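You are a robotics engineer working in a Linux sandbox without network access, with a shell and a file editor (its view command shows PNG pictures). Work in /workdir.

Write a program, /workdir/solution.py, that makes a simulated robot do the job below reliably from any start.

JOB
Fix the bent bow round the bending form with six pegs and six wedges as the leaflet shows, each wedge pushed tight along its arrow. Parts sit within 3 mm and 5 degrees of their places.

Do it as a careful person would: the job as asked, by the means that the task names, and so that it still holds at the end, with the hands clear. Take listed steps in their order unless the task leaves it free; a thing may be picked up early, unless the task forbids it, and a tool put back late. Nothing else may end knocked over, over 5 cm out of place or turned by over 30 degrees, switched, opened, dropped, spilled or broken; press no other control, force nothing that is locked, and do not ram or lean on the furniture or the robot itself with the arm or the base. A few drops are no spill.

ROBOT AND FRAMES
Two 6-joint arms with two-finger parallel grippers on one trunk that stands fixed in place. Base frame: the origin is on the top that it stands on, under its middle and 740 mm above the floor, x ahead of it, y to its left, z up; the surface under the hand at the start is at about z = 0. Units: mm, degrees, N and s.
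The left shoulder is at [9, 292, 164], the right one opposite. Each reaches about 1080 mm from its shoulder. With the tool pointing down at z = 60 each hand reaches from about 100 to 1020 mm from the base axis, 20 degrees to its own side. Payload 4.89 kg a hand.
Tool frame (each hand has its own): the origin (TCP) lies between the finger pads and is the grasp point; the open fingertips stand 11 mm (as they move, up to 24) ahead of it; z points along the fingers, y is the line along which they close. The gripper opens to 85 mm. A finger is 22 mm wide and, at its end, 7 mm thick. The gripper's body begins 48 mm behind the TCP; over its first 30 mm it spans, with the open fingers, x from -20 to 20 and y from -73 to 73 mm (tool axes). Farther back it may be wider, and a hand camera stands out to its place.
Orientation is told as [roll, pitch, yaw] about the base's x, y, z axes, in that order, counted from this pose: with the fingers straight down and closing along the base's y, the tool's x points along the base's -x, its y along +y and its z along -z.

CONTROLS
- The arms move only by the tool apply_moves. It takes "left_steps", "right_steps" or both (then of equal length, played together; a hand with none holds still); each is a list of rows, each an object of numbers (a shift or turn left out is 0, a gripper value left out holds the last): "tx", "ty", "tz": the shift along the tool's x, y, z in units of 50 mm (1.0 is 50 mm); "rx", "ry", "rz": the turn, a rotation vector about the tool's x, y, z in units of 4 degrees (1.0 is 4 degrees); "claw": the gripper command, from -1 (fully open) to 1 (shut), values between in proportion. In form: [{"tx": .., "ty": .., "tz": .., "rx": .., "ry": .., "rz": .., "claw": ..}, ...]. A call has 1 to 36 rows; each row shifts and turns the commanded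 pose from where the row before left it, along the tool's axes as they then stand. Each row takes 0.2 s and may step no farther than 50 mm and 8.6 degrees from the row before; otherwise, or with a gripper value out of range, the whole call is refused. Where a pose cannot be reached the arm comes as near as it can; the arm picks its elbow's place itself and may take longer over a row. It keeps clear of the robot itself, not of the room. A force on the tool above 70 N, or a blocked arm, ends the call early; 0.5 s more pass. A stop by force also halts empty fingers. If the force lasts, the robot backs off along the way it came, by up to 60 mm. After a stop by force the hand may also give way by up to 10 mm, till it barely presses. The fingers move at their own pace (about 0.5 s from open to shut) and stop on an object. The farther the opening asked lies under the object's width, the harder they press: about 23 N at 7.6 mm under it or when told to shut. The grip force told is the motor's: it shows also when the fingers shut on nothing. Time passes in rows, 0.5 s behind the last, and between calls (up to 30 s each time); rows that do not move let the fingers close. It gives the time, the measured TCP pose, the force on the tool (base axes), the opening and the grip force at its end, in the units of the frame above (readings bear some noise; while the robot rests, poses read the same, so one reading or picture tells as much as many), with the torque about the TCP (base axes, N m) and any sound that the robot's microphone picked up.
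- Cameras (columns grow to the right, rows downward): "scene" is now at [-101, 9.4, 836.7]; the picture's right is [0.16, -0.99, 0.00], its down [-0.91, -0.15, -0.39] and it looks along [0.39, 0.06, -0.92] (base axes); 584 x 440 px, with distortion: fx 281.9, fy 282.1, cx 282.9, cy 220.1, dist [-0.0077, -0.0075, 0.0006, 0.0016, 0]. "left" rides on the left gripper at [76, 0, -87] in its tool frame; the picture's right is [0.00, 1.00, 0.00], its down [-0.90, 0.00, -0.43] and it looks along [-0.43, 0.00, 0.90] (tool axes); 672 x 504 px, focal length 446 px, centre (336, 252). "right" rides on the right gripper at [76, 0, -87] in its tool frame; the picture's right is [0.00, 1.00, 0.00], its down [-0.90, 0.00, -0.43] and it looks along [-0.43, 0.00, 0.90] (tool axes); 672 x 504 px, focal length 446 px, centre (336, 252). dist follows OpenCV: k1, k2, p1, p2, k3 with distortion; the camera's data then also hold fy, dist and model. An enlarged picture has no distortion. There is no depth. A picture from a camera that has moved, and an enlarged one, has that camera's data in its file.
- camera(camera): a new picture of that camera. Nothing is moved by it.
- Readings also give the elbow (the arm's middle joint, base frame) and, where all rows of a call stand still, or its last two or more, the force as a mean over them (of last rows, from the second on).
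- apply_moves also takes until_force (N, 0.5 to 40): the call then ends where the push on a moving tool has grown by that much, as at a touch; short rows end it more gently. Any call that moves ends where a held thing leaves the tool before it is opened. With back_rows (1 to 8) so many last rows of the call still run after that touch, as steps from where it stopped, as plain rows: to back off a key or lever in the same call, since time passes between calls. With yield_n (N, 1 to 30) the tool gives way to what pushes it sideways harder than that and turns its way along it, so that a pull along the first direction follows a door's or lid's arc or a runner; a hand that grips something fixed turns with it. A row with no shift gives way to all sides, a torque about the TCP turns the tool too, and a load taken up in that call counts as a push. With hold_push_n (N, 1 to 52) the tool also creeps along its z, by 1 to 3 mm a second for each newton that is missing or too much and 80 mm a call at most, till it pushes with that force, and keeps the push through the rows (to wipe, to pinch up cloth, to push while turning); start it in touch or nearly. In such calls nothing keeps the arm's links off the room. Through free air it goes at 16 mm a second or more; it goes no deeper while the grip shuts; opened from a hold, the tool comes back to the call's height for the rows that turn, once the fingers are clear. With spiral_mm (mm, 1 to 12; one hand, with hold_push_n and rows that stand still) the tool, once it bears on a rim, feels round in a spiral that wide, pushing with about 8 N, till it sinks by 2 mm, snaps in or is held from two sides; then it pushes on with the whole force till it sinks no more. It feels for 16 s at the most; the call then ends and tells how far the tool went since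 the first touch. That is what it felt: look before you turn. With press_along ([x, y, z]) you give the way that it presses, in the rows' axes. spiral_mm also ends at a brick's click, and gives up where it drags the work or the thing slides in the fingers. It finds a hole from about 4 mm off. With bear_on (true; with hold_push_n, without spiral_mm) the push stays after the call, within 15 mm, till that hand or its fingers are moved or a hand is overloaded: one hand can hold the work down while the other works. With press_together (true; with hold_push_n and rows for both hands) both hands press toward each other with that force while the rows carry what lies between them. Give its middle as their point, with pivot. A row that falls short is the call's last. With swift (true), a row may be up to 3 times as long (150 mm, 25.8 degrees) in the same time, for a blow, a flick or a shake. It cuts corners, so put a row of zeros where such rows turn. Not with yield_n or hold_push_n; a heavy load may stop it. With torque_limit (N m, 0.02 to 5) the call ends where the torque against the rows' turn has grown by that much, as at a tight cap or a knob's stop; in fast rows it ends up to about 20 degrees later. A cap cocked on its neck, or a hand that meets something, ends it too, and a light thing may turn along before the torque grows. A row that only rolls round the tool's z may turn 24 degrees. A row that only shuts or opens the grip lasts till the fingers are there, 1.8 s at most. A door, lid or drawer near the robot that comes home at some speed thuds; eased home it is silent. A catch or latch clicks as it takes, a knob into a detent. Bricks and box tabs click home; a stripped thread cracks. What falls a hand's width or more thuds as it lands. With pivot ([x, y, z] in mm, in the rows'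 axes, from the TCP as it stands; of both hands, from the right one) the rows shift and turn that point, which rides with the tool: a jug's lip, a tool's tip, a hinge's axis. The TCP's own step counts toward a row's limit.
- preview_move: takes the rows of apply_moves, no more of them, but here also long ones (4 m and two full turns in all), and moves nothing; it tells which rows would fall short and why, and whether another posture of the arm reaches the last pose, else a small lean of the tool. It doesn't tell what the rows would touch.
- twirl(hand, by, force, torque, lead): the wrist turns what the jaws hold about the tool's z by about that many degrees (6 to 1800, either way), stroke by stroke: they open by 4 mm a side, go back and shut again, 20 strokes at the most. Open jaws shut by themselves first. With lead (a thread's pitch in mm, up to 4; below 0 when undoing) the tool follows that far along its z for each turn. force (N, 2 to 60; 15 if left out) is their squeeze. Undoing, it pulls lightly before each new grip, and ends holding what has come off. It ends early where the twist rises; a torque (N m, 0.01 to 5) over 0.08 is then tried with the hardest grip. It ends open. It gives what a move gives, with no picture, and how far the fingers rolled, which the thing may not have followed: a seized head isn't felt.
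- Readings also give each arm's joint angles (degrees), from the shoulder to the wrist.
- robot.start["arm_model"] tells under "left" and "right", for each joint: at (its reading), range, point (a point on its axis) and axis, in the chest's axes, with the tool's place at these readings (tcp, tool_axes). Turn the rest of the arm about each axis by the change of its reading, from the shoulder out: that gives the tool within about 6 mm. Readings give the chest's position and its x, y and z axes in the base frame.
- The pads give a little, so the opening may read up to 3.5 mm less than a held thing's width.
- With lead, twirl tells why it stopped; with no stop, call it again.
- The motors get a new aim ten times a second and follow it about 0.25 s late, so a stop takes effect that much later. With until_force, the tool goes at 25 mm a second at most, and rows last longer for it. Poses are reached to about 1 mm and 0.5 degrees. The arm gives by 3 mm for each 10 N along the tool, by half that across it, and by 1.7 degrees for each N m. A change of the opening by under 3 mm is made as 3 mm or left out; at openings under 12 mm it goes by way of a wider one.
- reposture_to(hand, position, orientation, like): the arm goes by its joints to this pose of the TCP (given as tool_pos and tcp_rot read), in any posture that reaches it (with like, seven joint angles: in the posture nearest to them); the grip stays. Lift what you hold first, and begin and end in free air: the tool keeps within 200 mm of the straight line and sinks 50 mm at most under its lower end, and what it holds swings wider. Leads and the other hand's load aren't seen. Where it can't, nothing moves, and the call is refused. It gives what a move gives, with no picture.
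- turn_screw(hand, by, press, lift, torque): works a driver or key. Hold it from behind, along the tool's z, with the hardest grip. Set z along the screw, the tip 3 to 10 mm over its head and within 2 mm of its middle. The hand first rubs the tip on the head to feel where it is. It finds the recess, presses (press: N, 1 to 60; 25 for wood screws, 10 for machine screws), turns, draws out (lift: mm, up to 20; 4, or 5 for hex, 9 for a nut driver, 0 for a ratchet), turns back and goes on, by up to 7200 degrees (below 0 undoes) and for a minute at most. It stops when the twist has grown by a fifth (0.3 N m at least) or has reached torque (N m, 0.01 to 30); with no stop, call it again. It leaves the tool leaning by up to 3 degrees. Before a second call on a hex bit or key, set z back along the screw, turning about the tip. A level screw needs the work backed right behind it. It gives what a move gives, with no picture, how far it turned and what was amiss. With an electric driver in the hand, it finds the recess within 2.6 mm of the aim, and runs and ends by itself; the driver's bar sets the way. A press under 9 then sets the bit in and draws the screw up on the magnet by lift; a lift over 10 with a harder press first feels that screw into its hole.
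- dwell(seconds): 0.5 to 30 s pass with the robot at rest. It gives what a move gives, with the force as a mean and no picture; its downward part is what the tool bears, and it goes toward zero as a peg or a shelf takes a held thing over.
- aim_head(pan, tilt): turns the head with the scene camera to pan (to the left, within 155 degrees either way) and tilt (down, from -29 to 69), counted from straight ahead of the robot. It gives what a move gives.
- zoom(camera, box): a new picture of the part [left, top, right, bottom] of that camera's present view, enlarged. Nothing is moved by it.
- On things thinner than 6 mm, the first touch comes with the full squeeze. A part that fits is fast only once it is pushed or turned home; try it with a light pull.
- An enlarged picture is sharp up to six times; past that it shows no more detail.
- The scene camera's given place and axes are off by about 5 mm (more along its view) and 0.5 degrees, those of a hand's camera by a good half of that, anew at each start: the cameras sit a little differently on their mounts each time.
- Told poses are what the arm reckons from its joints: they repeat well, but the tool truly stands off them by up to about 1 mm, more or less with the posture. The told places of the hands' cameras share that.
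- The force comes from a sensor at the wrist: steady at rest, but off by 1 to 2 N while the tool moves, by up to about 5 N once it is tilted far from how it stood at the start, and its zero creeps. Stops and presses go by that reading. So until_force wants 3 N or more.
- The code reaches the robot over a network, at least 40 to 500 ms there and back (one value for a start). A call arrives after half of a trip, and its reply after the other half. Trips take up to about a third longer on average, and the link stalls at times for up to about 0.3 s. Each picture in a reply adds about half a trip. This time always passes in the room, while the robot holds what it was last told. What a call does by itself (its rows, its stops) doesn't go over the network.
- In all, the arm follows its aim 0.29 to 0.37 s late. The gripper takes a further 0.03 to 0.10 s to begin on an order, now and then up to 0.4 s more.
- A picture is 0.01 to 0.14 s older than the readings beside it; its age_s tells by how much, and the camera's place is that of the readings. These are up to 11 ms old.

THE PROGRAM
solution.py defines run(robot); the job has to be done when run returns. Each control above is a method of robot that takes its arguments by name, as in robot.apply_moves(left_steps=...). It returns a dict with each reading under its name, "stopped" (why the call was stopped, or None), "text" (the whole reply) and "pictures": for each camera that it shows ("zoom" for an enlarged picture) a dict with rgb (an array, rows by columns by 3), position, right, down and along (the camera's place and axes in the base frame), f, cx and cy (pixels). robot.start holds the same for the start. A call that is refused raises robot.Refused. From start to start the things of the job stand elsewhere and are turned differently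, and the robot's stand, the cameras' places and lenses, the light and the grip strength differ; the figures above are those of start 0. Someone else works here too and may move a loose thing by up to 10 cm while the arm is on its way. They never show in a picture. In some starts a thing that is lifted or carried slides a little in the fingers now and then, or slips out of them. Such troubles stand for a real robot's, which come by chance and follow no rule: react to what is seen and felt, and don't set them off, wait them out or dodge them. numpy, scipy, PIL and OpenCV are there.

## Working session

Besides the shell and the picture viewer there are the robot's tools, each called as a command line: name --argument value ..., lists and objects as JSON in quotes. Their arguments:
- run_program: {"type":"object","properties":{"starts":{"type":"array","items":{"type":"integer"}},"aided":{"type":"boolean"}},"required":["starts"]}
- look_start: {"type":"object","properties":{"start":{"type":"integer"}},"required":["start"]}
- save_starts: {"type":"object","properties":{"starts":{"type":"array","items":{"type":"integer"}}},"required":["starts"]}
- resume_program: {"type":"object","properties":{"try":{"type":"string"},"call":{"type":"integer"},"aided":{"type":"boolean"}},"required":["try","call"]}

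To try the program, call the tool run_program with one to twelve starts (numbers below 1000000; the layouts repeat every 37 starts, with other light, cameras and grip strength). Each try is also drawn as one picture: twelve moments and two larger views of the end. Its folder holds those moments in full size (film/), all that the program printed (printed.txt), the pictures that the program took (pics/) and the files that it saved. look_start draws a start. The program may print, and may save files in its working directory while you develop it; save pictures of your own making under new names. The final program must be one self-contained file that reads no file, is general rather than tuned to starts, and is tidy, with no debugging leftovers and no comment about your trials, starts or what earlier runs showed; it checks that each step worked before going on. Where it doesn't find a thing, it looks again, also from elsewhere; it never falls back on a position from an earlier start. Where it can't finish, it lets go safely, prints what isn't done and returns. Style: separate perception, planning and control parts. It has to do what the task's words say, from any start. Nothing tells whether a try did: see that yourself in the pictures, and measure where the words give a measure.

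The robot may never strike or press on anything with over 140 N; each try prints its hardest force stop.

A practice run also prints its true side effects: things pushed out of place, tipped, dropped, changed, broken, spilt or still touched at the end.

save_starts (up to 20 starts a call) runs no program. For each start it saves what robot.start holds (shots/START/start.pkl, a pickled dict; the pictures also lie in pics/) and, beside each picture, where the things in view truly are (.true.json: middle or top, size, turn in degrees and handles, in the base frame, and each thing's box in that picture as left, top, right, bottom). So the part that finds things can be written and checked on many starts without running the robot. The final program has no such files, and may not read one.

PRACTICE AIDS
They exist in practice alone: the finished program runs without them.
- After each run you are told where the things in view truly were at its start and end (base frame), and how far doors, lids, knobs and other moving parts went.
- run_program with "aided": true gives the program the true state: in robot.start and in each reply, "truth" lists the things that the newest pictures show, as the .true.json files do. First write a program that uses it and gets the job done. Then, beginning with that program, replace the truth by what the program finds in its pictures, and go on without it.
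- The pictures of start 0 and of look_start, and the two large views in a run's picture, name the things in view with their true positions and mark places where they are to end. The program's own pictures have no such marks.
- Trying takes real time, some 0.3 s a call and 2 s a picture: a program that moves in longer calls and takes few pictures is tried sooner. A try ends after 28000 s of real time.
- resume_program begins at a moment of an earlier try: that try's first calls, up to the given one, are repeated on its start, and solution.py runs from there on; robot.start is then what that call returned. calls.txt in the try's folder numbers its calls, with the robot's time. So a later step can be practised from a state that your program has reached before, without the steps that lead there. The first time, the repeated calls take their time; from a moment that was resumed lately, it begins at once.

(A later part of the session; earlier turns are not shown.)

```bash
cd /workdir && cat src/20_perception.py src/22_board.py
```

```text
# =============================================================================
# Perception: pictures in, poses out
# =============================================================================

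Fit = namedtuple("Fit", "pose support weakest seen")
Fit.__doc__ = """A pose; the share of its outline that edges bear out, in all and on its
weakest side; and the share of the outline that is in view, summed over the views."""


class View:
    """A picture with its camera's pose. Colours are counted from the table's.

    `robot` are the solids of the robot itself that may be in the way.
    """

    def __init__(self, picture, mount, robot=()):
        self.told = np.eye(4)
        self.told[:3] = np.column_stack(
            [picture[key] for key in ("right", "down", "along", "position")])
        self.pose = self.told @ mount
        self.focal, self.centre = picture["f"], np.array([picture["cx"], picture["cy"]])
        self.robot = robot
        rgb = np.asarray(picture["rgb"], np.float32)
        self.size = np.array(rgb.shape[1::-1])
        self.tone = np.sqrt(rgb + 4)
        logs = np.log(cv2.GaussianBlur(rgb, (0, 0), 0.8) + 6)
        self.colour = np.dstack([logs[..., 0] - logs[..., 1], logs[..., 1] - logs[..., 2],
                                 logs[..., 1]])
        self.balance(np.zeros(3))

    @property
    def eye(self):
        return place_of(self.pose)

    def balance(self, table_colour):
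        self.red, self.yellow, self.light = (
            self.colour[..., i] - np.float32(table_colour[i]) for i in range(3))
        self.warm = self.red + self.yellow
        self.likenesses = {}
        return self

    def pixels(self, points, pose=None):
        local = carry(inverse(self.pose if pose is None else pose), points)
        return self.centre + self.focal * local[..., :2] / np.maximum(local[..., 2:], 1.0)

    def pixel_size(self, point):
        return np.linalg.norm(point - self.eye) / self.focal

    def sample(self, image, points):
        """The image's values at a grid (rows x columns x 3) of points."""
        pixels = self.pixels(points).astype(np.float32)
        return cv2.remap(image, pixels[..., 0], pixels[..., 1], cv2.INTER_LINEAR,
                         borderMode=cv2.BORDER_REPLICATE)

    def shows(self, points, others=()):
        """Which points lie in the picture, behind neither the robot nor `others`."""
        pixels = self.pixels(points)
        shown = ((pixels > 3) & (pixels < self.size - 4)).all(-1)
        nearer = points + 5 * unit(self.eye - points)  # a finger may touch them
        for solids, ends, grown in ((self.robot, nearer, 1.0), (others, points, -0.7)):
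            for solid in solids:
                shown[shown] = ~solid.blocks(self.eye, ends[shown], grown)
        return shown

    def shows_bare_table(self, grid):
        return ((np.abs(self.sample(self.warm, grid)) < 0.15)
                & (np.abs(self.sample(self.light, grid)) < 0.6) & self.shows(grid))

    def likeness(self, shape):
        """How much each pixel looks like the material of a shape, from 0 to 1."""
        if shape not in self.likenesses:
            if shape is WEDGE:
                image = ramp(self.red, 0.44, 0.56) * ramp(self.yellow - self.red, 0.18, 0.05)
            elif shape is PEG:
                ruddy = cv2.GaussianBlur(2 * self.red - self.yellow, (0, 0), 1.0)
                image = (ramp(self.red, 0.2, 0.35) * ramp(self.light, 0.35, 0.0)
                         * (1 + ramp(ruddy, 0.43, 0.49)) / 2)  # the form is walnut too, but duller
            elif shape is LEAFLET:
                image = ramp(self.light, 0.45, 0.8) * ramp(self.warm, 0.62, 0.48)
            else:
                image = (ramp(self.warm, 0.35, 0.6) * ramp(self.red, 0.44, 0.36)
                         * ramp(self.light, -0.1, 0.4))
            self.likenesses[shape] = image
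        return self.likenesses[shape]


def ramp(values, low, high):
    return np.clip((values - low) / (high - low), 0, 1).astype(np.float32)


def grid_of(xs, ys, z=0.0):
    return lattice(xs, ys, [z]).reshape(len(xs), len(ys), 3)


def table_colour(views):
    """The colour of the blue table top: the median of the bluest dull pixels."""
    spots = grid_of(np.arange(0, 700, 12), np.arange(-600, 600, 12))
    colours = np.vstack([view.sample(view.colour, spots)[view.shows(spots)] for view in views])
    warmth = colours[:, 0] + colours[:, 1]
    dull = colours[:, 2] < np.log(130)
    bluest = np.percentile(warmth[dull], 8)
    return np.median(colours[dull & (warmth < bluest + 0.12)], axis=0)


# ---- fitting a shape to pictures

def sweep(views, shape, poses, shifts, step):
    """Of the poses with the shifts, the one that best covers the shape's colour, and a score."""
    scores = np.zeros((len(poses), len(shifts)))
    for view in views:
        pixel = view.pixel_size(place_of(poses[0]))
        grain = max(step / 2, pixel)
        image = cv2.GaussianBlur(view.likeness(shape), (0, 0), 0.6 * grain / pixel)
        for row, pose in zip(scores, poses):
            points, across = shape.edges(pose, view.eye)
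            every = slice(None, None, max(1, len(points) // 50))
            points, across = shifts[:, None] + points[every], across[every] * (1.5 + grain)
            row += (view.sample(image, points - across)
                    - view.sample(image, points + across)).mean(1) / len(views)
    i, j = np.unravel_index(scores.argmax(), scores.shape)
    return shift(*shifts[j]) @ poses[i], scores[i, j]


def edge_profiles(view, points, across, reach):
    """Offsets across an outline, with the strength and exact offset of edges there."""
    step = view.pixel_size(points.mean(0)) / 2
    offsets = np.arange(-np.ceil(reach / step) - 5, np.ceil(reach / step) + 6) * step
    tone = view.sample(view.tone, points[:, None] + across[:, None] * offsets[:, None])
    slope = np.linalg.norm(ndimage.gaussian_filter1d(tone, 1.8, axis=1, order=1), axis=2) * 2
    before, here, after = slope[:, :-2], slope[:, 1:-1], slope[:, 2:]
    peaks = (here >= before) & (here > after)
    nudge = peaks * (after - before) / np.maximum(4 * here - 2 * (before + after), 1e-6)
    return offsets[1:-1] + nudge * step, peaks * here ** 2 / (here ** 2 + 0.35 ** 2)


class Trace:
    """A shape's edges in one view, and the picture's edges within some `width` of them.

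    A move is a small shift and turn of the shape in the frame `pivot`.
    """

    def __init__(self, view, shape, pose, pivot, width, others):
        outline, creases = shape.edges(pose, view.eye), shape.edges(pose, view.eye, True)
        points, across = map(np.vstack, zip(outline, creases))
        outer, shown = np.arange(len(points)) < len(outline[0]), view.shows(points, others)
        points, across, self.outer = points[shown], across[shown], outer[shown]
        self.seen = shown[outer].mean() if self.outer.sum() >= 12 else 0.0
        if self.seen:
            self.finest = max(0.4, 0.9 * view.pixel_size(points.mean(0)))
            self.width = max(width, self.finest)
            self.offsets, self.strength = edge_profiles(view, points, across, 2.5 * self.width)
            local, direction = carry(inverse(pivot), points), across @ pivot[:3, :3]
            self.slopes = np.c_[direction, np.radians(np.cross(local, direction))]
            self.facing = unit(view.pixels(points + across) - view.pixels(points))

    def nearness(self, move, blur):
        misses = (self.offsets - (self.slopes @ move)[:, None]) / blur
        return self.strength * np.exp(-0.5 * misses ** 2)

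    def equations(self, move, narrowing):
        """The normal equations for a better move."""
        blur = self.width * max(0.5, self.finest / self.width) ** narrowing
        pull = self.nearness(move, blur)
        total = pull.sum(1) + 1e-9
        weight = np.where(self.outer, 1.0, 0.2) * total / (total + 0.25) / (4 * blur ** 2)
        return (self.slopes.T @ (self.slopes * weight[:, None]),
                self.slopes.T @ (weight * (pull * self.offsets).sum(1) / total))

    def support(self, move):
        """How well the outline is borne out: in all, and on its weakest side."""
        borne = self.nearness(move, 1.5 * self.finest).max(1)[self.outer]
        sides = circle(np.arange(0, 360, 45))[:, :2] @ self.facing[self.outer].T > 0.7
        return borne.mean(), min((borne[side].mean() for side in sides if side.sum() >= 4),
                                 default=0.0)


def fit_shape(views, shape, pose, slack, reach=3.0, pivot=None, others=()):
    """Draw a shape's edges onto those in the pictures.

    `slack` is how far the pose may be off, as shifts and turns in the frame
    `pivot` (level axes at the shape's origin if left out). `others` are solids
    that may stand in front of it.
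    """
    pivot = shift(*place_of(pose)) if pivot is None else pivot
    firmness = np.maximum(np.array(slack, float), 1e-4) ** -2
    start, change = inverse(pivot) @ pose, np.zeros(6)
    for width in (reach, reach / 2, reach / 4, 0.0):
        traces = [Trace(view, shape, pose, pivot, width, others) for view in views]
        traces = [trace for trace in traces if trace.seen]
        if not traces:
            return Fit(pose, 0.0, 0.0, 0.0)
        move = np.zeros(6)
        for narrowing in np.linspace(0, 1, 8):
            normal, pull = map(sum, zip(*(trace.equations(move, narrowing) for trace in traces)))
            move = np.linalg.solve(normal + np.diag(firmness), pull - change * firmness)
        change = change + move
        pose = pivot @ step_pose(change) @ start
    seen = [trace.seen for trace in traces]
    return Fit(pose, *np.average([trace.support(move) for trace in traces], 0, seen), sum(seen))


def colour_share(views, shape, pose, others=()):
    """How well the inside of a shape's outline shows its material."""
    shares = []
    for view in views:
        points, across = shape.edges(pose, view.eye)
        inside = view.sample(view.likeness(shape), (points - across * 2.5)[None])[0]
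        shares.extend(inside[view.shows(points, others)])
    return float(np.mean(shares)) if shares else 0.0

# ---- the board, and the cameras' mounts

def find_board(view, centre, reach, yaws):
    """The board's pose from the pattern of its six dark holes, or None."""
    step, rim = 1.5, 160
    offsets = np.arange(-reach - rim, reach + rim, step)
    grid = grid_of(centre[0] + offsets, centre[1] + offsets, BOARD_TOP)
    light = view.sample(view.light, grid)
    dark = ndimage.gaussian_filter(light, 11 / step) - ndimage.gaussian_filter(light, 4 / step)
    dark = np.where(view.shows(grid), np.clip(dark, -0.2, 0.3), 0)
    edge = round(rim / step)
    span = len(offsets) - 2 * edge
    best, best_score = None, 0.75
    for yaw in yaws:
        corners = np.round(carry(turn(z=yaw), HOLES)[:, :2] / step).astype(int) + edge
        score = sum(dark[i:i + span, j:j + span] for i, j in corners)
        i, j = np.unravel_index(score.argmax(), score.shape)
        if score[i, j] > best_score:
            best, best_score = level(*grid[i + edge, j + edge, :2], 0, yaw), score[i, j]
    return best


def find_disc(view, image, centre, radius, reach):
    """The middle of a level disc that is darker than its surround, or None."""
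    step, rim = 0.5, radius + 4
    offsets = np.arange(-reach - rim, reach + rim + 0.1, step)
    grid = grid_of(offsets, offsets) + centre
    half = int(rim / step)
    distance = np.hypot(*np.mgrid[-half:half + 1, -half:half + 1]) * step
    pattern = (distance > radius).astype(np.float32)
    match = cv2.matchTemplate(view.sample(image, grid), pattern, cv2.TM_CCOEFF_NORMED)
    i, j = np.unravel_index(match.argmax(), match.shape)
    centre, spokes = grid[i + half, j + half], circle(np.arange(0, 360, 10))
    if match.max() < 0.6 or not view.shows(centre + spokes * (radius + 3)).all():
        return None
    radii = radius + np.arange(-2.5, 2.5, 0.1)
    terms = np.c_[spokes[:, :2], np.ones(len(spokes))]
    for _ in range(2):
        profiles = view.sample(image, centre + spokes[:, None] * radii[:, None])
        found = radii[ndimage.gaussian_filter1d(profiles, 3, axis=1, order=1).argmax(1)]
        ring = least_squares(lambda x: terms @ x - found, [0, 0, radius],
                             loss="soft_l1", f_scale=0.2)
        centre = centre + (*ring.x[:2], 0)
    return centre if np.median(np.abs(ring.fun)) < 0.3 else None


def find_hole(view, centre, reach):
    return find_disc(view, view.tone.sum(2), centre, HOLE_RADIUS, reach)


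def board_marks(view, board, reach):
    """The holes and screws that a view shows: their board points and pixels."""
    marks = [(point, find_hole(view, carry(board, point), reach)) for point in HOLES]
    marks += [(point, find_disc(view, view.warm, carry(board, point), SCREW_RADIUS, reach))
              for point in SCREWS]
    marks = [mark for mark in marks if mark[1] is not None]
    points, seen_at = np.reshape(marks, (-1, 2, 3)).transpose(1, 0, 2)
    return points, view.pixels(seen_at)


def calibrate(views, board, board_known=False):
    """A camera's true mount and the board's pose, from views of the board."""
    yaws = yaw_of(board) + np.arange(-3, 3.1, 1.0)
    guesses = [find_board(view, place_of(board), 35, yaws) for view in views]
    guesses = [board if guess is None else guess for guess in guesses]
    firmness = np.r_[[0.1] * 3, [1.0] * 3, [100.0 * board_known] * 3]
    unknown = np.zeros(9)

    def unpack(x):
        return step_pose(x[:6]), board @ level(x[6], x[7], 0, x[8])

    for reach in (7, 3):
        marks = [board_marks(*pair, reach) for pair in zip(views, guesses)]
        if sum(len(points) >= 4 for points, _ in marks) <= len(views) / 2:
            raise Trouble("too few of the board's holes and screws were seen")

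        def misses(x):
            mount, pose = unpack(x)
            errors = [(view.pixels(carry(pose, points), view.told @ mount) - pixels).ravel()
                      for view, (points, pixels) in zip(views, marks)]
            return np.concatenate(errors + [x * firmness])

        solution = least_squares(misses, unknown, loss="soft_l1", f_scale=0.7)
        unknown = solution.x
        mount, found = unpack(unknown)
        guesses = [found] * len(views)
        for view in views:
            view.pose = view.told @ mount
    if np.median(np.abs(solution.fun)) > 1.0:
        raise Trouble("the views of the board do not agree")
    return mount, found


def board_in_view(view, board):
    """The board's pose as this one view has it."""
    points, pixels = board_marks(view, board, 3)
    if len(points) < 4:
        return board

    def misses(x):
        return (view.pixels(carry(board @ level(x[0], x[1], 0, x[2]), points)) - pixels).ravel()

    x = least_squares(misses, np.zeros(3), loss="soft_l1", f_scale=0.5).x
    return board @ level(x[0], x[1], 0, x[2])


def find_table(view, board):
    """The table top's low and high corner in the board's frame."""
    xs, ys = np.arange(-800, 900, 10), np.arange(-1100, 1100, 10)
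    bare = view.shows_bare_table(carry(board, grid_of(xs, ys)))
    bare = ndimage.binary_opening(bare, np.ones((5, 5)))
    xs, ys = xs[bare.sum(1) >= 20], ys[bare.sum(0) >= 20]
    if not len(xs) or not len(ys):
        raise Trouble("the table top was not found")
    return np.array([xs[0], ys[0]]) - 10, np.array([xs[-1], ys[-1]]) + 10
```

```bash
cd /workdir && cat src/24_bench.py src/26_close.py src/40_control.py
```

```text
# ---- what stands where

class Bench:
    """The table with the board, the things that lie about and those in their places."""

    def __init__(self, board, table):
        self.table = table
        self.loose, self.fitted = [], {}
        self.set_board(board)

    def set_board(self, board):
        self.board = board
        far, wide = self.table[1][0] + 20, 3000
        self.top = Solid(board, oblong((-wide, -wide), (wide, wide)), -wide, 0)
        self.wall = Solid(board, oblong((far, -wide), (wide, wide)), 0, wide)
        self.fixture = [Solid(board, BOARD_OUTLINE, 0, BOARD_TOP),
                        Solid(board, FORM_OUTLINE, 0, FORM_TOP)]

    def all_of(self, shape):
        return [part for part in self.loose if part.shape is shape]

    def forget(self, *parts):
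        self.loose = [part for part in self.loose if part not in parts]

    def note(self, part):
        """Enter a part, in place of an older sighting of it."""
        reach = 18 if part.shape in (PEG, WEDGE) else np.inf
        self.forget(*(old for old in self.all_of(part.shape) if apart(old.spot, part.spot) < reach))
        self.loose.append(part)

    def room(self):
        """The table, the wall and the leaflet with the space behind it."""
        return [self.top, self.wall] + [
            Solid(leaflet.pose, LEAFLET.pieces[0], -300, LEAFLET.height / 2)
            for leaflet in self.all_of(LEAFLET)]

    def things(self, but=None):
        return self.fixture + joined(
            part.solids for part in self.loose + list(self.fitted.values())
            if part is not but and part.shape is not LEAFLET)

    def backdrop(self, shape):
        """What may hide a loose part of a shape, and is known to be none."""
        known = [part for part in self.loose if part.shape not in (shape, LEAFLET)
                 and not in_block(part)] + list(self.fitted.values())
        if shape is not BLOCK:
            known += filter(in_block, self.loose)
        return (self.fixture + joined(part.solids for part in known)
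                + ([] if shape is LEAFLET else self.room()[2:]))

    def on_table(self, points, margin=0.0):
        local = carry(inverse(self.board), points)[..., :2]
        return ((local > self.table[0] + margin) & (local < self.table[1] - margin)).all(-1)

    def on_board(self, point):
        return self.fixture[0].distance(np.r_[point[:2], 1.0]) < 0

    def is_fitted(self, part):
        """Whether a sighting is of a part that is in its place."""
        return any(other.shape is part.shape and apart(other.pose, part.pose) < 22
                   for other in self.fitted.values())

    def grounded(self, points):
        """The points, moved onto the surface that a thing would rest on there."""
        points = np.array(points, float) * (1, 1, 0)
        heights = [solid.top * (solid.distance(points + (0, 0, 1)) < 0)
                   for solid in self.fixture + joined(block.solids for block in self.all_of(BLOCK))]
        points[..., 2] = np.max(heights, axis=0)
        return points

    def spots(self, step):
        """A grid over the table top, in the board's frame."""
        low, high = self.table
        return carry(self.board, grid_of(np.arange(low[0], high[0], step),
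                                         np.arange(low[1], high[1], step)))


# ---- finding the loose things

Search = namedtuple("Search", "blur least reach step yaw_step score sure heights")
Search.__doc__ = """How a shape is searched for: as a patch of its colour that stands out by at
`least` so much after a `blur`, and then within `reach` of the patch. A pose counts from a
`score` and a sureness on. What leans on something is sought at `heights` over the ground."""
SEARCHES = {WEDGE: Search(7, 0.15, 20, 4, 12, 0.2, 0.6, (0, 12)),
            PEG: Search(7, 0.12, 28, 4, 12, 0.22, 0.35, (0, 12)),
            BOW: Search(60, 0.02, 130, 10, 8, 0.1, 0.6, (15, 35, 55)),
            BLOCK: Search(25, 0.3, 40, 8, 10, 0.1, 0.6, ()),
            LEAFLET: Search(70, 0.3, 130, 13, 6, 0.1, 0.6, ())}


def sureness(views, shape, fit, others, least_seen=0.25):
    """How sure a fit is, from 0 to 1."""
    return float(fit.support * ramp(colour_share(views, shape, fit.pose, others), 0.0, 0.5)
                 * ramp(fit.seen, least_seen, 2 * least_seen) * ramp(fit.weakest, -0.4, 0.4))


def overlap(part, solids):
    """How deep a part would reach into the table or into other things."""
    middles = [np.r_[piece.mean(0)[:2], 0] for piece in part.shape.pieces]
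    points = carry(part.pose, np.vstack([part.shape.sparse, middles]))
    return -min([points[:, 2].min()] + [solid.distance(points).min() for solid in solids])


def refit(views, part, others, reach=3.0, least_seen=0.25):
    """A resting part fitted anew, and how sure that is."""
    size = np.abs(part.shape.points[:, 0]).max()
    spin = 0 if part.posture is PEG_UPRIGHT else np.degrees(reach / size)
    fit = fit_shape(views, part.shape, part.pose, (reach, reach, 0, 0, 0, spin), reach,
                    others=others)
    return resting(part.posture, fit.pose), sureness(views, part.shape, fit, others, least_seen)


def level_poses(views, shape, centre, heights):
    """For each posture that has any likeness, its likeliest pose round `centre`."""
    search = SEARCHES[shape]
    for posture in POSTURES[shape]:
        yaws = np.arange(0, 360 / len(posture.alike), search.yaw_step)
        if posture is PEG_UPRIGHT:
            yaws = [0]
        elif shape is LEAFLET:
            yaws = np.arange(-30, 31, search.yaw_step)
        offsets = np.arange(-search.reach, search.reach + 1, search.step)
        pose, score = sweep(views, shape, [level(*centre, yaw) @ posture.rest for yaw in yaws],
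                            lattice(offsets, offsets, heights), search.step)
        if score > search.score:
            yield posture, pose


def narrow_down(views, shape, pose, step, free):
    """A likelier pose within a step. Unless it is `free`, it stays level at its height."""
    pivot = shift(*carry(pose, shape.centre))
    angle = np.degrees(step / np.linalg.norm(shape.points - shape.centre, axis=1).max())
    tilts, spins = ([(-angle, 0, angle)] * 2 if free else ([0], np.linspace(-2, 2, 7) * angle))
    poses = [pivot @ turn(*each) @ inverse(pivot) @ pose for each in lattice(tilts, tilts, spins)]
    offsets = np.linspace(-step, step, 5)
    return sweep(views, shape, poses, lattice(offsets, offsets, offsets if free else [0]),
                 step / 2)[0]


def best_of(sightings, others):
    """The surest of the pairs of part and sureness that has room among other things."""
    return max((pair for pair in sightings if overlap(pair[0], others) < 3),
               key=lambda pair: pair[1], default=(None, 0.0))


def identify(views, shape, centre, others):
    """The part that rests flat near `centre`, and how sure that is."""
    step, found = SEARCHES[shape].step, []
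    for posture, pose in level_poses(views, shape, centre, [0]):
        pose = narrow_down(views, shape, pose, step, free=False)
        found.append(refit(views, resting(posture, pose), others, max(3.0, step / 2)))
    return best_of(found, others)


def identify_leaning(views, shape, centre, others):
    """The part that leans on something near `centre`, and how sure that is."""
    found = []
    for _, pose in level_poses(views, shape, centre, SEARCHES[shape].heights):
        for step in (12, 12, 8, 8, 5, 3):
            pose = narrow_down(views, shape, pose, step, free=True)
        fit = fit_shape(views, shape, pose, [3] * 6, others=others)
        found.append((leaning(shape, fit.pose), sureness(views, shape, fit, others, 0.6)))
    return best_of(found, others)


def patches(views, bench, shape, others):
    """The places where the views show something of a shape's colour, the plainest first."""
    search, step = SEARCHES[shape], 4.0
    ground = bench.grounded(bench.spots(step)) if shape in (PEG, WEDGE) else bench.spots(step)
    middles = ground + (0, 0, POSTURES[shape][-1].rest[2, 3])
    shown = np.array([view.shows(middles, others) for view in views])
    cover = (shown * [view.sample(view.likeness(shape), middles) for view in views]).sum(0)
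    cover = cover / np.maximum(shown.sum(0), 1) * bench.on_table(middles, 10 + search.blur / 2)
    if shape is not LEAFLET:
        for solid in bench.room()[2:]:
            cover *= solid.distance(middles) > 5
    cover = (ndimage.gaussian_filter(cover, search.blur / step)
             - ndimage.gaussian_filter(cover, 4 * search.blur / step, mode="constant"))
    peaks = (cover > search.least) & (
        cover == ndimage.maximum_filter(cover, round(2 * search.reach / step)))
    return ground[peaks][np.argsort(-cover[peaks])]


def find_parts(views, bench, shape, doubt=0.0):
    """The loose parts of a shape that the views show, pegs in their block aside."""
    others = bench.backdrop(shape)
    sightings = [refit(views, resting(PEG_UPRIGHT, bench.board @ station.peg), others, 2.0)
                 for station in STATIONS if shape is PEG]
    centres = list(patches(views, bench, shape, others)[:12])
    if shape is BOW:  # it does not stand out on the board
        centres.append(place_of(bench.board))
    for centre in centres:
        part, sure = identify(views, shape, centre, others)
        if sure < 0.75 and len(views) > 1 and SEARCHES[shape].heights:
            other, rival = identify_leaning(views, shape, centre, others)
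            if rival > sure + 0.12:
                part, sure = other, rival
        sightings.append((part, sure))
    found = []
    for part, sure in sorted(sightings, key=lambda pair: -pair[1]):
        if (sure > SEARCHES[shape].sure - doubt and bench.on_table(part.centre) and not bench.is_fitted(part)
                and all(apart(part.pose, other.pose) > 15 for other in found)):
            found.append(part)
    return found if shape in (PEG, WEDGE) else found[:1]


def in_block(part):
    return part.posture is PEG_UPRIGHT and abs(part.spot[2, 3] - BLOCK_SLOTS[0, 2]) < 0.3


def pegs_in(views, bench, block):
    """The pegs that stand in a block just seen, or that may do so out of sight."""
    unmoved = any(block.is_like(old) for old in bench.all_of(BLOCK))

    def is_there(peg):
        if share_shown(views, peg) > 0.7:
            return refit(views, peg, block.solids, 2.0)[1] > 0.4
        return not unmoved or any(peg.is_like(old) for old in bench.all_of(PEG))

    slots = (Part(PEG_UPRIGHT, block.spot @ shift(*slot)) for slot in BLOCK_SLOTS)
    return list(filter(is_there, slots))


def share_shown(views, part, others=()):
    """How much of a part lies in the best of the views."""
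    return max(view.shows(carry(part.pose, part.shape.sparse), others).mean() for view in views)


# ---- parts in the hand and on the board

def refit_load(view, tool, shape, held, others):
    """How a part lies in the hand, which it may have slid or swivelled in."""
    pad, in_pad = tool @ PAD, inverse(PAD) @ held
    step = np.degrees(4.0 / np.linalg.norm(carry(in_pad, shape.sparse), axis=1).max())
    spin = 0.0 if shape is PEG else 2.5
    fit = fit_shape([view], shape, tool @ held, (0.4, 0.4, 0.3, 0.2, 0.2, spin), 2.0, pad, others)
    for most in (12, 30):
        swivels = step * np.arange(-(most // step), most // step + 1)
        slid = max((fit_shape([view], shape, pad @ shift(z=out) @ turn(y=swivel) @ in_pad,
                              (2.5, 0.7, 2.5, 1.0, step, spin), 3.0, pad, others)
                    for swivel in swivels for out in (0, 4)), key=lambda each: each.support)
        if slid.support > fit.support + 0.1:
            fit = slid
        if fit.support > 0.6:
            break
    return inverse(tool) @ fit.pose, fit.support


def read_bow(view, board, others):
    """The pose of the bow near its seat, in the board's frame, and how sure that is."""
    board = board_in_view(view, board)
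    fit = max((fit_shape([view], BOW, board @ shift(x=ahead) @ BOW_SEAT, (3, 3, 0, 0, 0, 2),
                         others=others) for ahead in range(0, 40, 5)),
              key=lambda each: each.support)
    return inverse(board) @ fit.pose, fit.support


def board_at_arrow(view, board, station, others):
    """The board's pose, shifted to where a view has a station's arrow."""
    arrow = fit_shape([view], ARROW_HEAD, board @ station.arrow, (1.5, 1.5, 0, 0, 0, 0), 2.5,
                      others=others)
    if arrow.weakest > 0.5 and arrow.seen > 0.8:
        return arrow.pose @ inverse(station.arrow)
    return board


def rear_contrast(view, pose):
    """How sharply a wedge's colour stops at its thick end, were it at this pose."""
    edge = lattice([-WEDGE_LENGTH / 2], np.arange(-6, 7, 2), [WEDGE.height / 2])
    steps = lattice((0.3, 0.8, 2.0, 5.0), [0], [0])[:, None]
    image = view.likeness(WEDGE)
    return (view.sample(image, carry(pose, edge + steps))
            - view.sample(image, carry(pose, edge - steps))).mean()


def read_wedge(view, board, station, expected, others):
    """A wedge's state at its station, and how sure that is."""
    fits = [fit_shape([view], WEDGE, board @ station.wedge_at(advance, expected.gap, swing),
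                      (3, 3, 0, 0, 0, 3), 2.0, others=others)
            for advance in expected.advance + np.array([0, 4, -4, -8])
            for swing in expected.swing + np.array([0, 4])]
    rough = max(fits, key=lambda fit: fit.support + 0.3 * fit.weakest).pose
    slid = max((rough @ shift(x=slide) for slide in np.arange(-10, 10, 0.25)),
               key=lambda pose: rear_contrast(view, pose))
    fit = fit_shape([view], WEDGE, slid, (0.5, 2, 0, 0, 0, 2), 1.5, slid, others)
    return station.state_of(inverse(board) @ fit.pose), fit.support


# =============================================================================
# Control: the hands and the cameras
# =============================================================================

MOST_ROWS, ROW_SHIFT, ROW_TURN = 36, 50.0, 4.0
STILL = {"tx": 0.0}


class Link:
    """The robot with its latest readings."""

    def __init__(self, robot):
        self.robot, self.reading = robot, robot.start


class Head:
    """The scene camera."""

    def __init__(self, link):
        self.link, self.mount, self.colour = link, np.eye(4), np.zeros(3)
        self.whole = View(link.robot.start["pictures"]["scene"], self.mount)

    def aim(self, pan, tilt):
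        self.link.reading = self.link.robot.aim_head(pan=pan, tilt=tilt)
        self.whole = self.look()

    def look(self, centre=None, reach=None):
        """A view of all, or of what lies within `reach` of `centre`."""
        box = np.r_[0, 0, self.whole.size - 1]
        if centre is not None:
            corners = self.whole.pixels(centre + lattice((-reach, reach), (-reach, reach), [0]))
            box = np.r_[corners.min(0), corners.max(0)].clip(0, np.tile(box[2:], 2))
        reply = self.link.robot.zoom(camera="scene", box=[int(edge) for edge in box])
        return View(reply["pictures"]["zoom"], self.mount).balance(self.colour)


class Hand:
    """One arm with its gripper and its camera."""

    def __init__(self, link, name):
        self.link, self.name = link, name
        start = link.robot.start
        self.arm = Arm(start["arm_model"][name], np.array(start["chest position"]))
        self.mount, self.colour = np.eye(4), np.zeros(3)
        self.partner = None  # the other hand
        self.board = None  # where this arm's own reckoning has the board
        self.load = None
        self.taken = None  # the move by which the load was picked up

    def _read(self, key):
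        return self.link.reading[f"{self.name}_{key}"]

    @property
    def pose(self):
        angles = Rotation.from_euler("xyz", self._read("tcp_rot"), degrees=True)
        return shift(*self._read("tool_pos")) @ turn(*angles.as_rotvec(degrees=True)) @ FINGERS_DOWN

    @property
    def opening(self):
        return self._read("gripper_width")

    @property
    def force(self):
        return np.array(self._read("ft_force"))

    def rest_of_robot(self):
        return TRUNK + self.partner.arm.as_obstacles(self.partner.pose)

    def look(self, robot_hides=True):
        picture = self.link.robot.camera(camera=self.name)["pictures"][self.name]
        robot = (gripper_solids(self.pose, self.opening) + self.arm.links(self.pose)
                 + self.rest_of_robot())
        return View(picture, self.mount, robot if robot_hides else []).balance(self.colour)

    def _rows(self, track):
        steps = inverse(np.concatenate([[self.pose], track[:-1]])) @ track
        return [dict(zip(("tx", "ty", "tz", "rx", "ry", "rz"),
                         np.r_[place_of(step) / ROW_SHIFT, rotation_of(step) / ROW_TURN].tolist()))
                for step in steps]

    def _play(self, rows, **options):
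        """Play rows. Returns why they were stopped, if they were."""
        for first in range(0, len(rows), MOST_ROWS):
            steps = {f"{self.name}_steps": rows[first:first + MOST_ROWS]}
            self.link.reading = self.link.robot.apply_moves(**steps, **options)
            stopped = self.link.reading["stopped"]
            if self.load and (self.opening < 3 or "left the tool" in (stopped or "")):
                (shape, held), self.load = self.load, None
                raise Lost(shape, carry(self.pose @ held, shape.centre), "slipped from the hand")
            if stopped:
                return stopped
        return None

    def reaches(self, track):
        """Whether the robot finds every pose of a track in reach."""
        picked = np.unique(np.linspace(0, len(track) - 1, MOST_ROWS).round().astype(int))
        reply = self.link.robot.preview_move(**{f"{self.name}_steps": self._rows(track[picked])})
        return "fall short" not in reply["text"]

    def follow(self, stops, pace, opening=None, touch=None):
        """Go through stops at `pace` mm a row. Tells whether it ended at a touch."""
        track = track_through(stops, pace, 8.0)
        rows = self._rows(track) + [STILL]
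        if opening is not None:
            rows[0]["claw"] = claw_for(opening)
        stopped = self._play(rows, **({} if touch is None else {"until_force": touch}))
        if stopped and "as was asked" not in stopped:
            raise Trouble(f"the {self.name} hand {stopped}")
        if not stopped and difference(self.pose, track[-1])[0] > 8:
            raise NoWay(f"the {self.name} hand fell short")
        return bool(stopped)

    def move(self, *goals, pace=20.0, opening=None, touch=None):
        stops = [self.arm.coordinates(pose) for pose in (self.pose, *goals)]
        return self.follow(stops, pace, opening, touch)

    def move_exactly(self, goal, pace=20.0, opening=None):
        self.move(goal, pace=pace, opening=opening)
        distance, angle = difference(self.pose, goal)
        if distance > 1.0 or angle > 0.6:
            self.move(goal)

    def press(self, force, slide=0.0, **options):
        """Push along the fingers for two seconds, and slide so far along the tool's x."""
        rows = [STILL] * 5 + [{"tx": slide / 5 / ROW_SHIFT}] * 5
        self._play(rows, hold_push_n=force, **options)

    def set_opening(self, opening):
        self._play([{"claw": claw_for(opening)}, STILL])

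    def release(self, opening):
        self.load = None
        self.set_opening(opening)


def claw_for(opening):
    return float(np.clip(1 - 2 * opening / FULL_OPENING, -1, 1))
```

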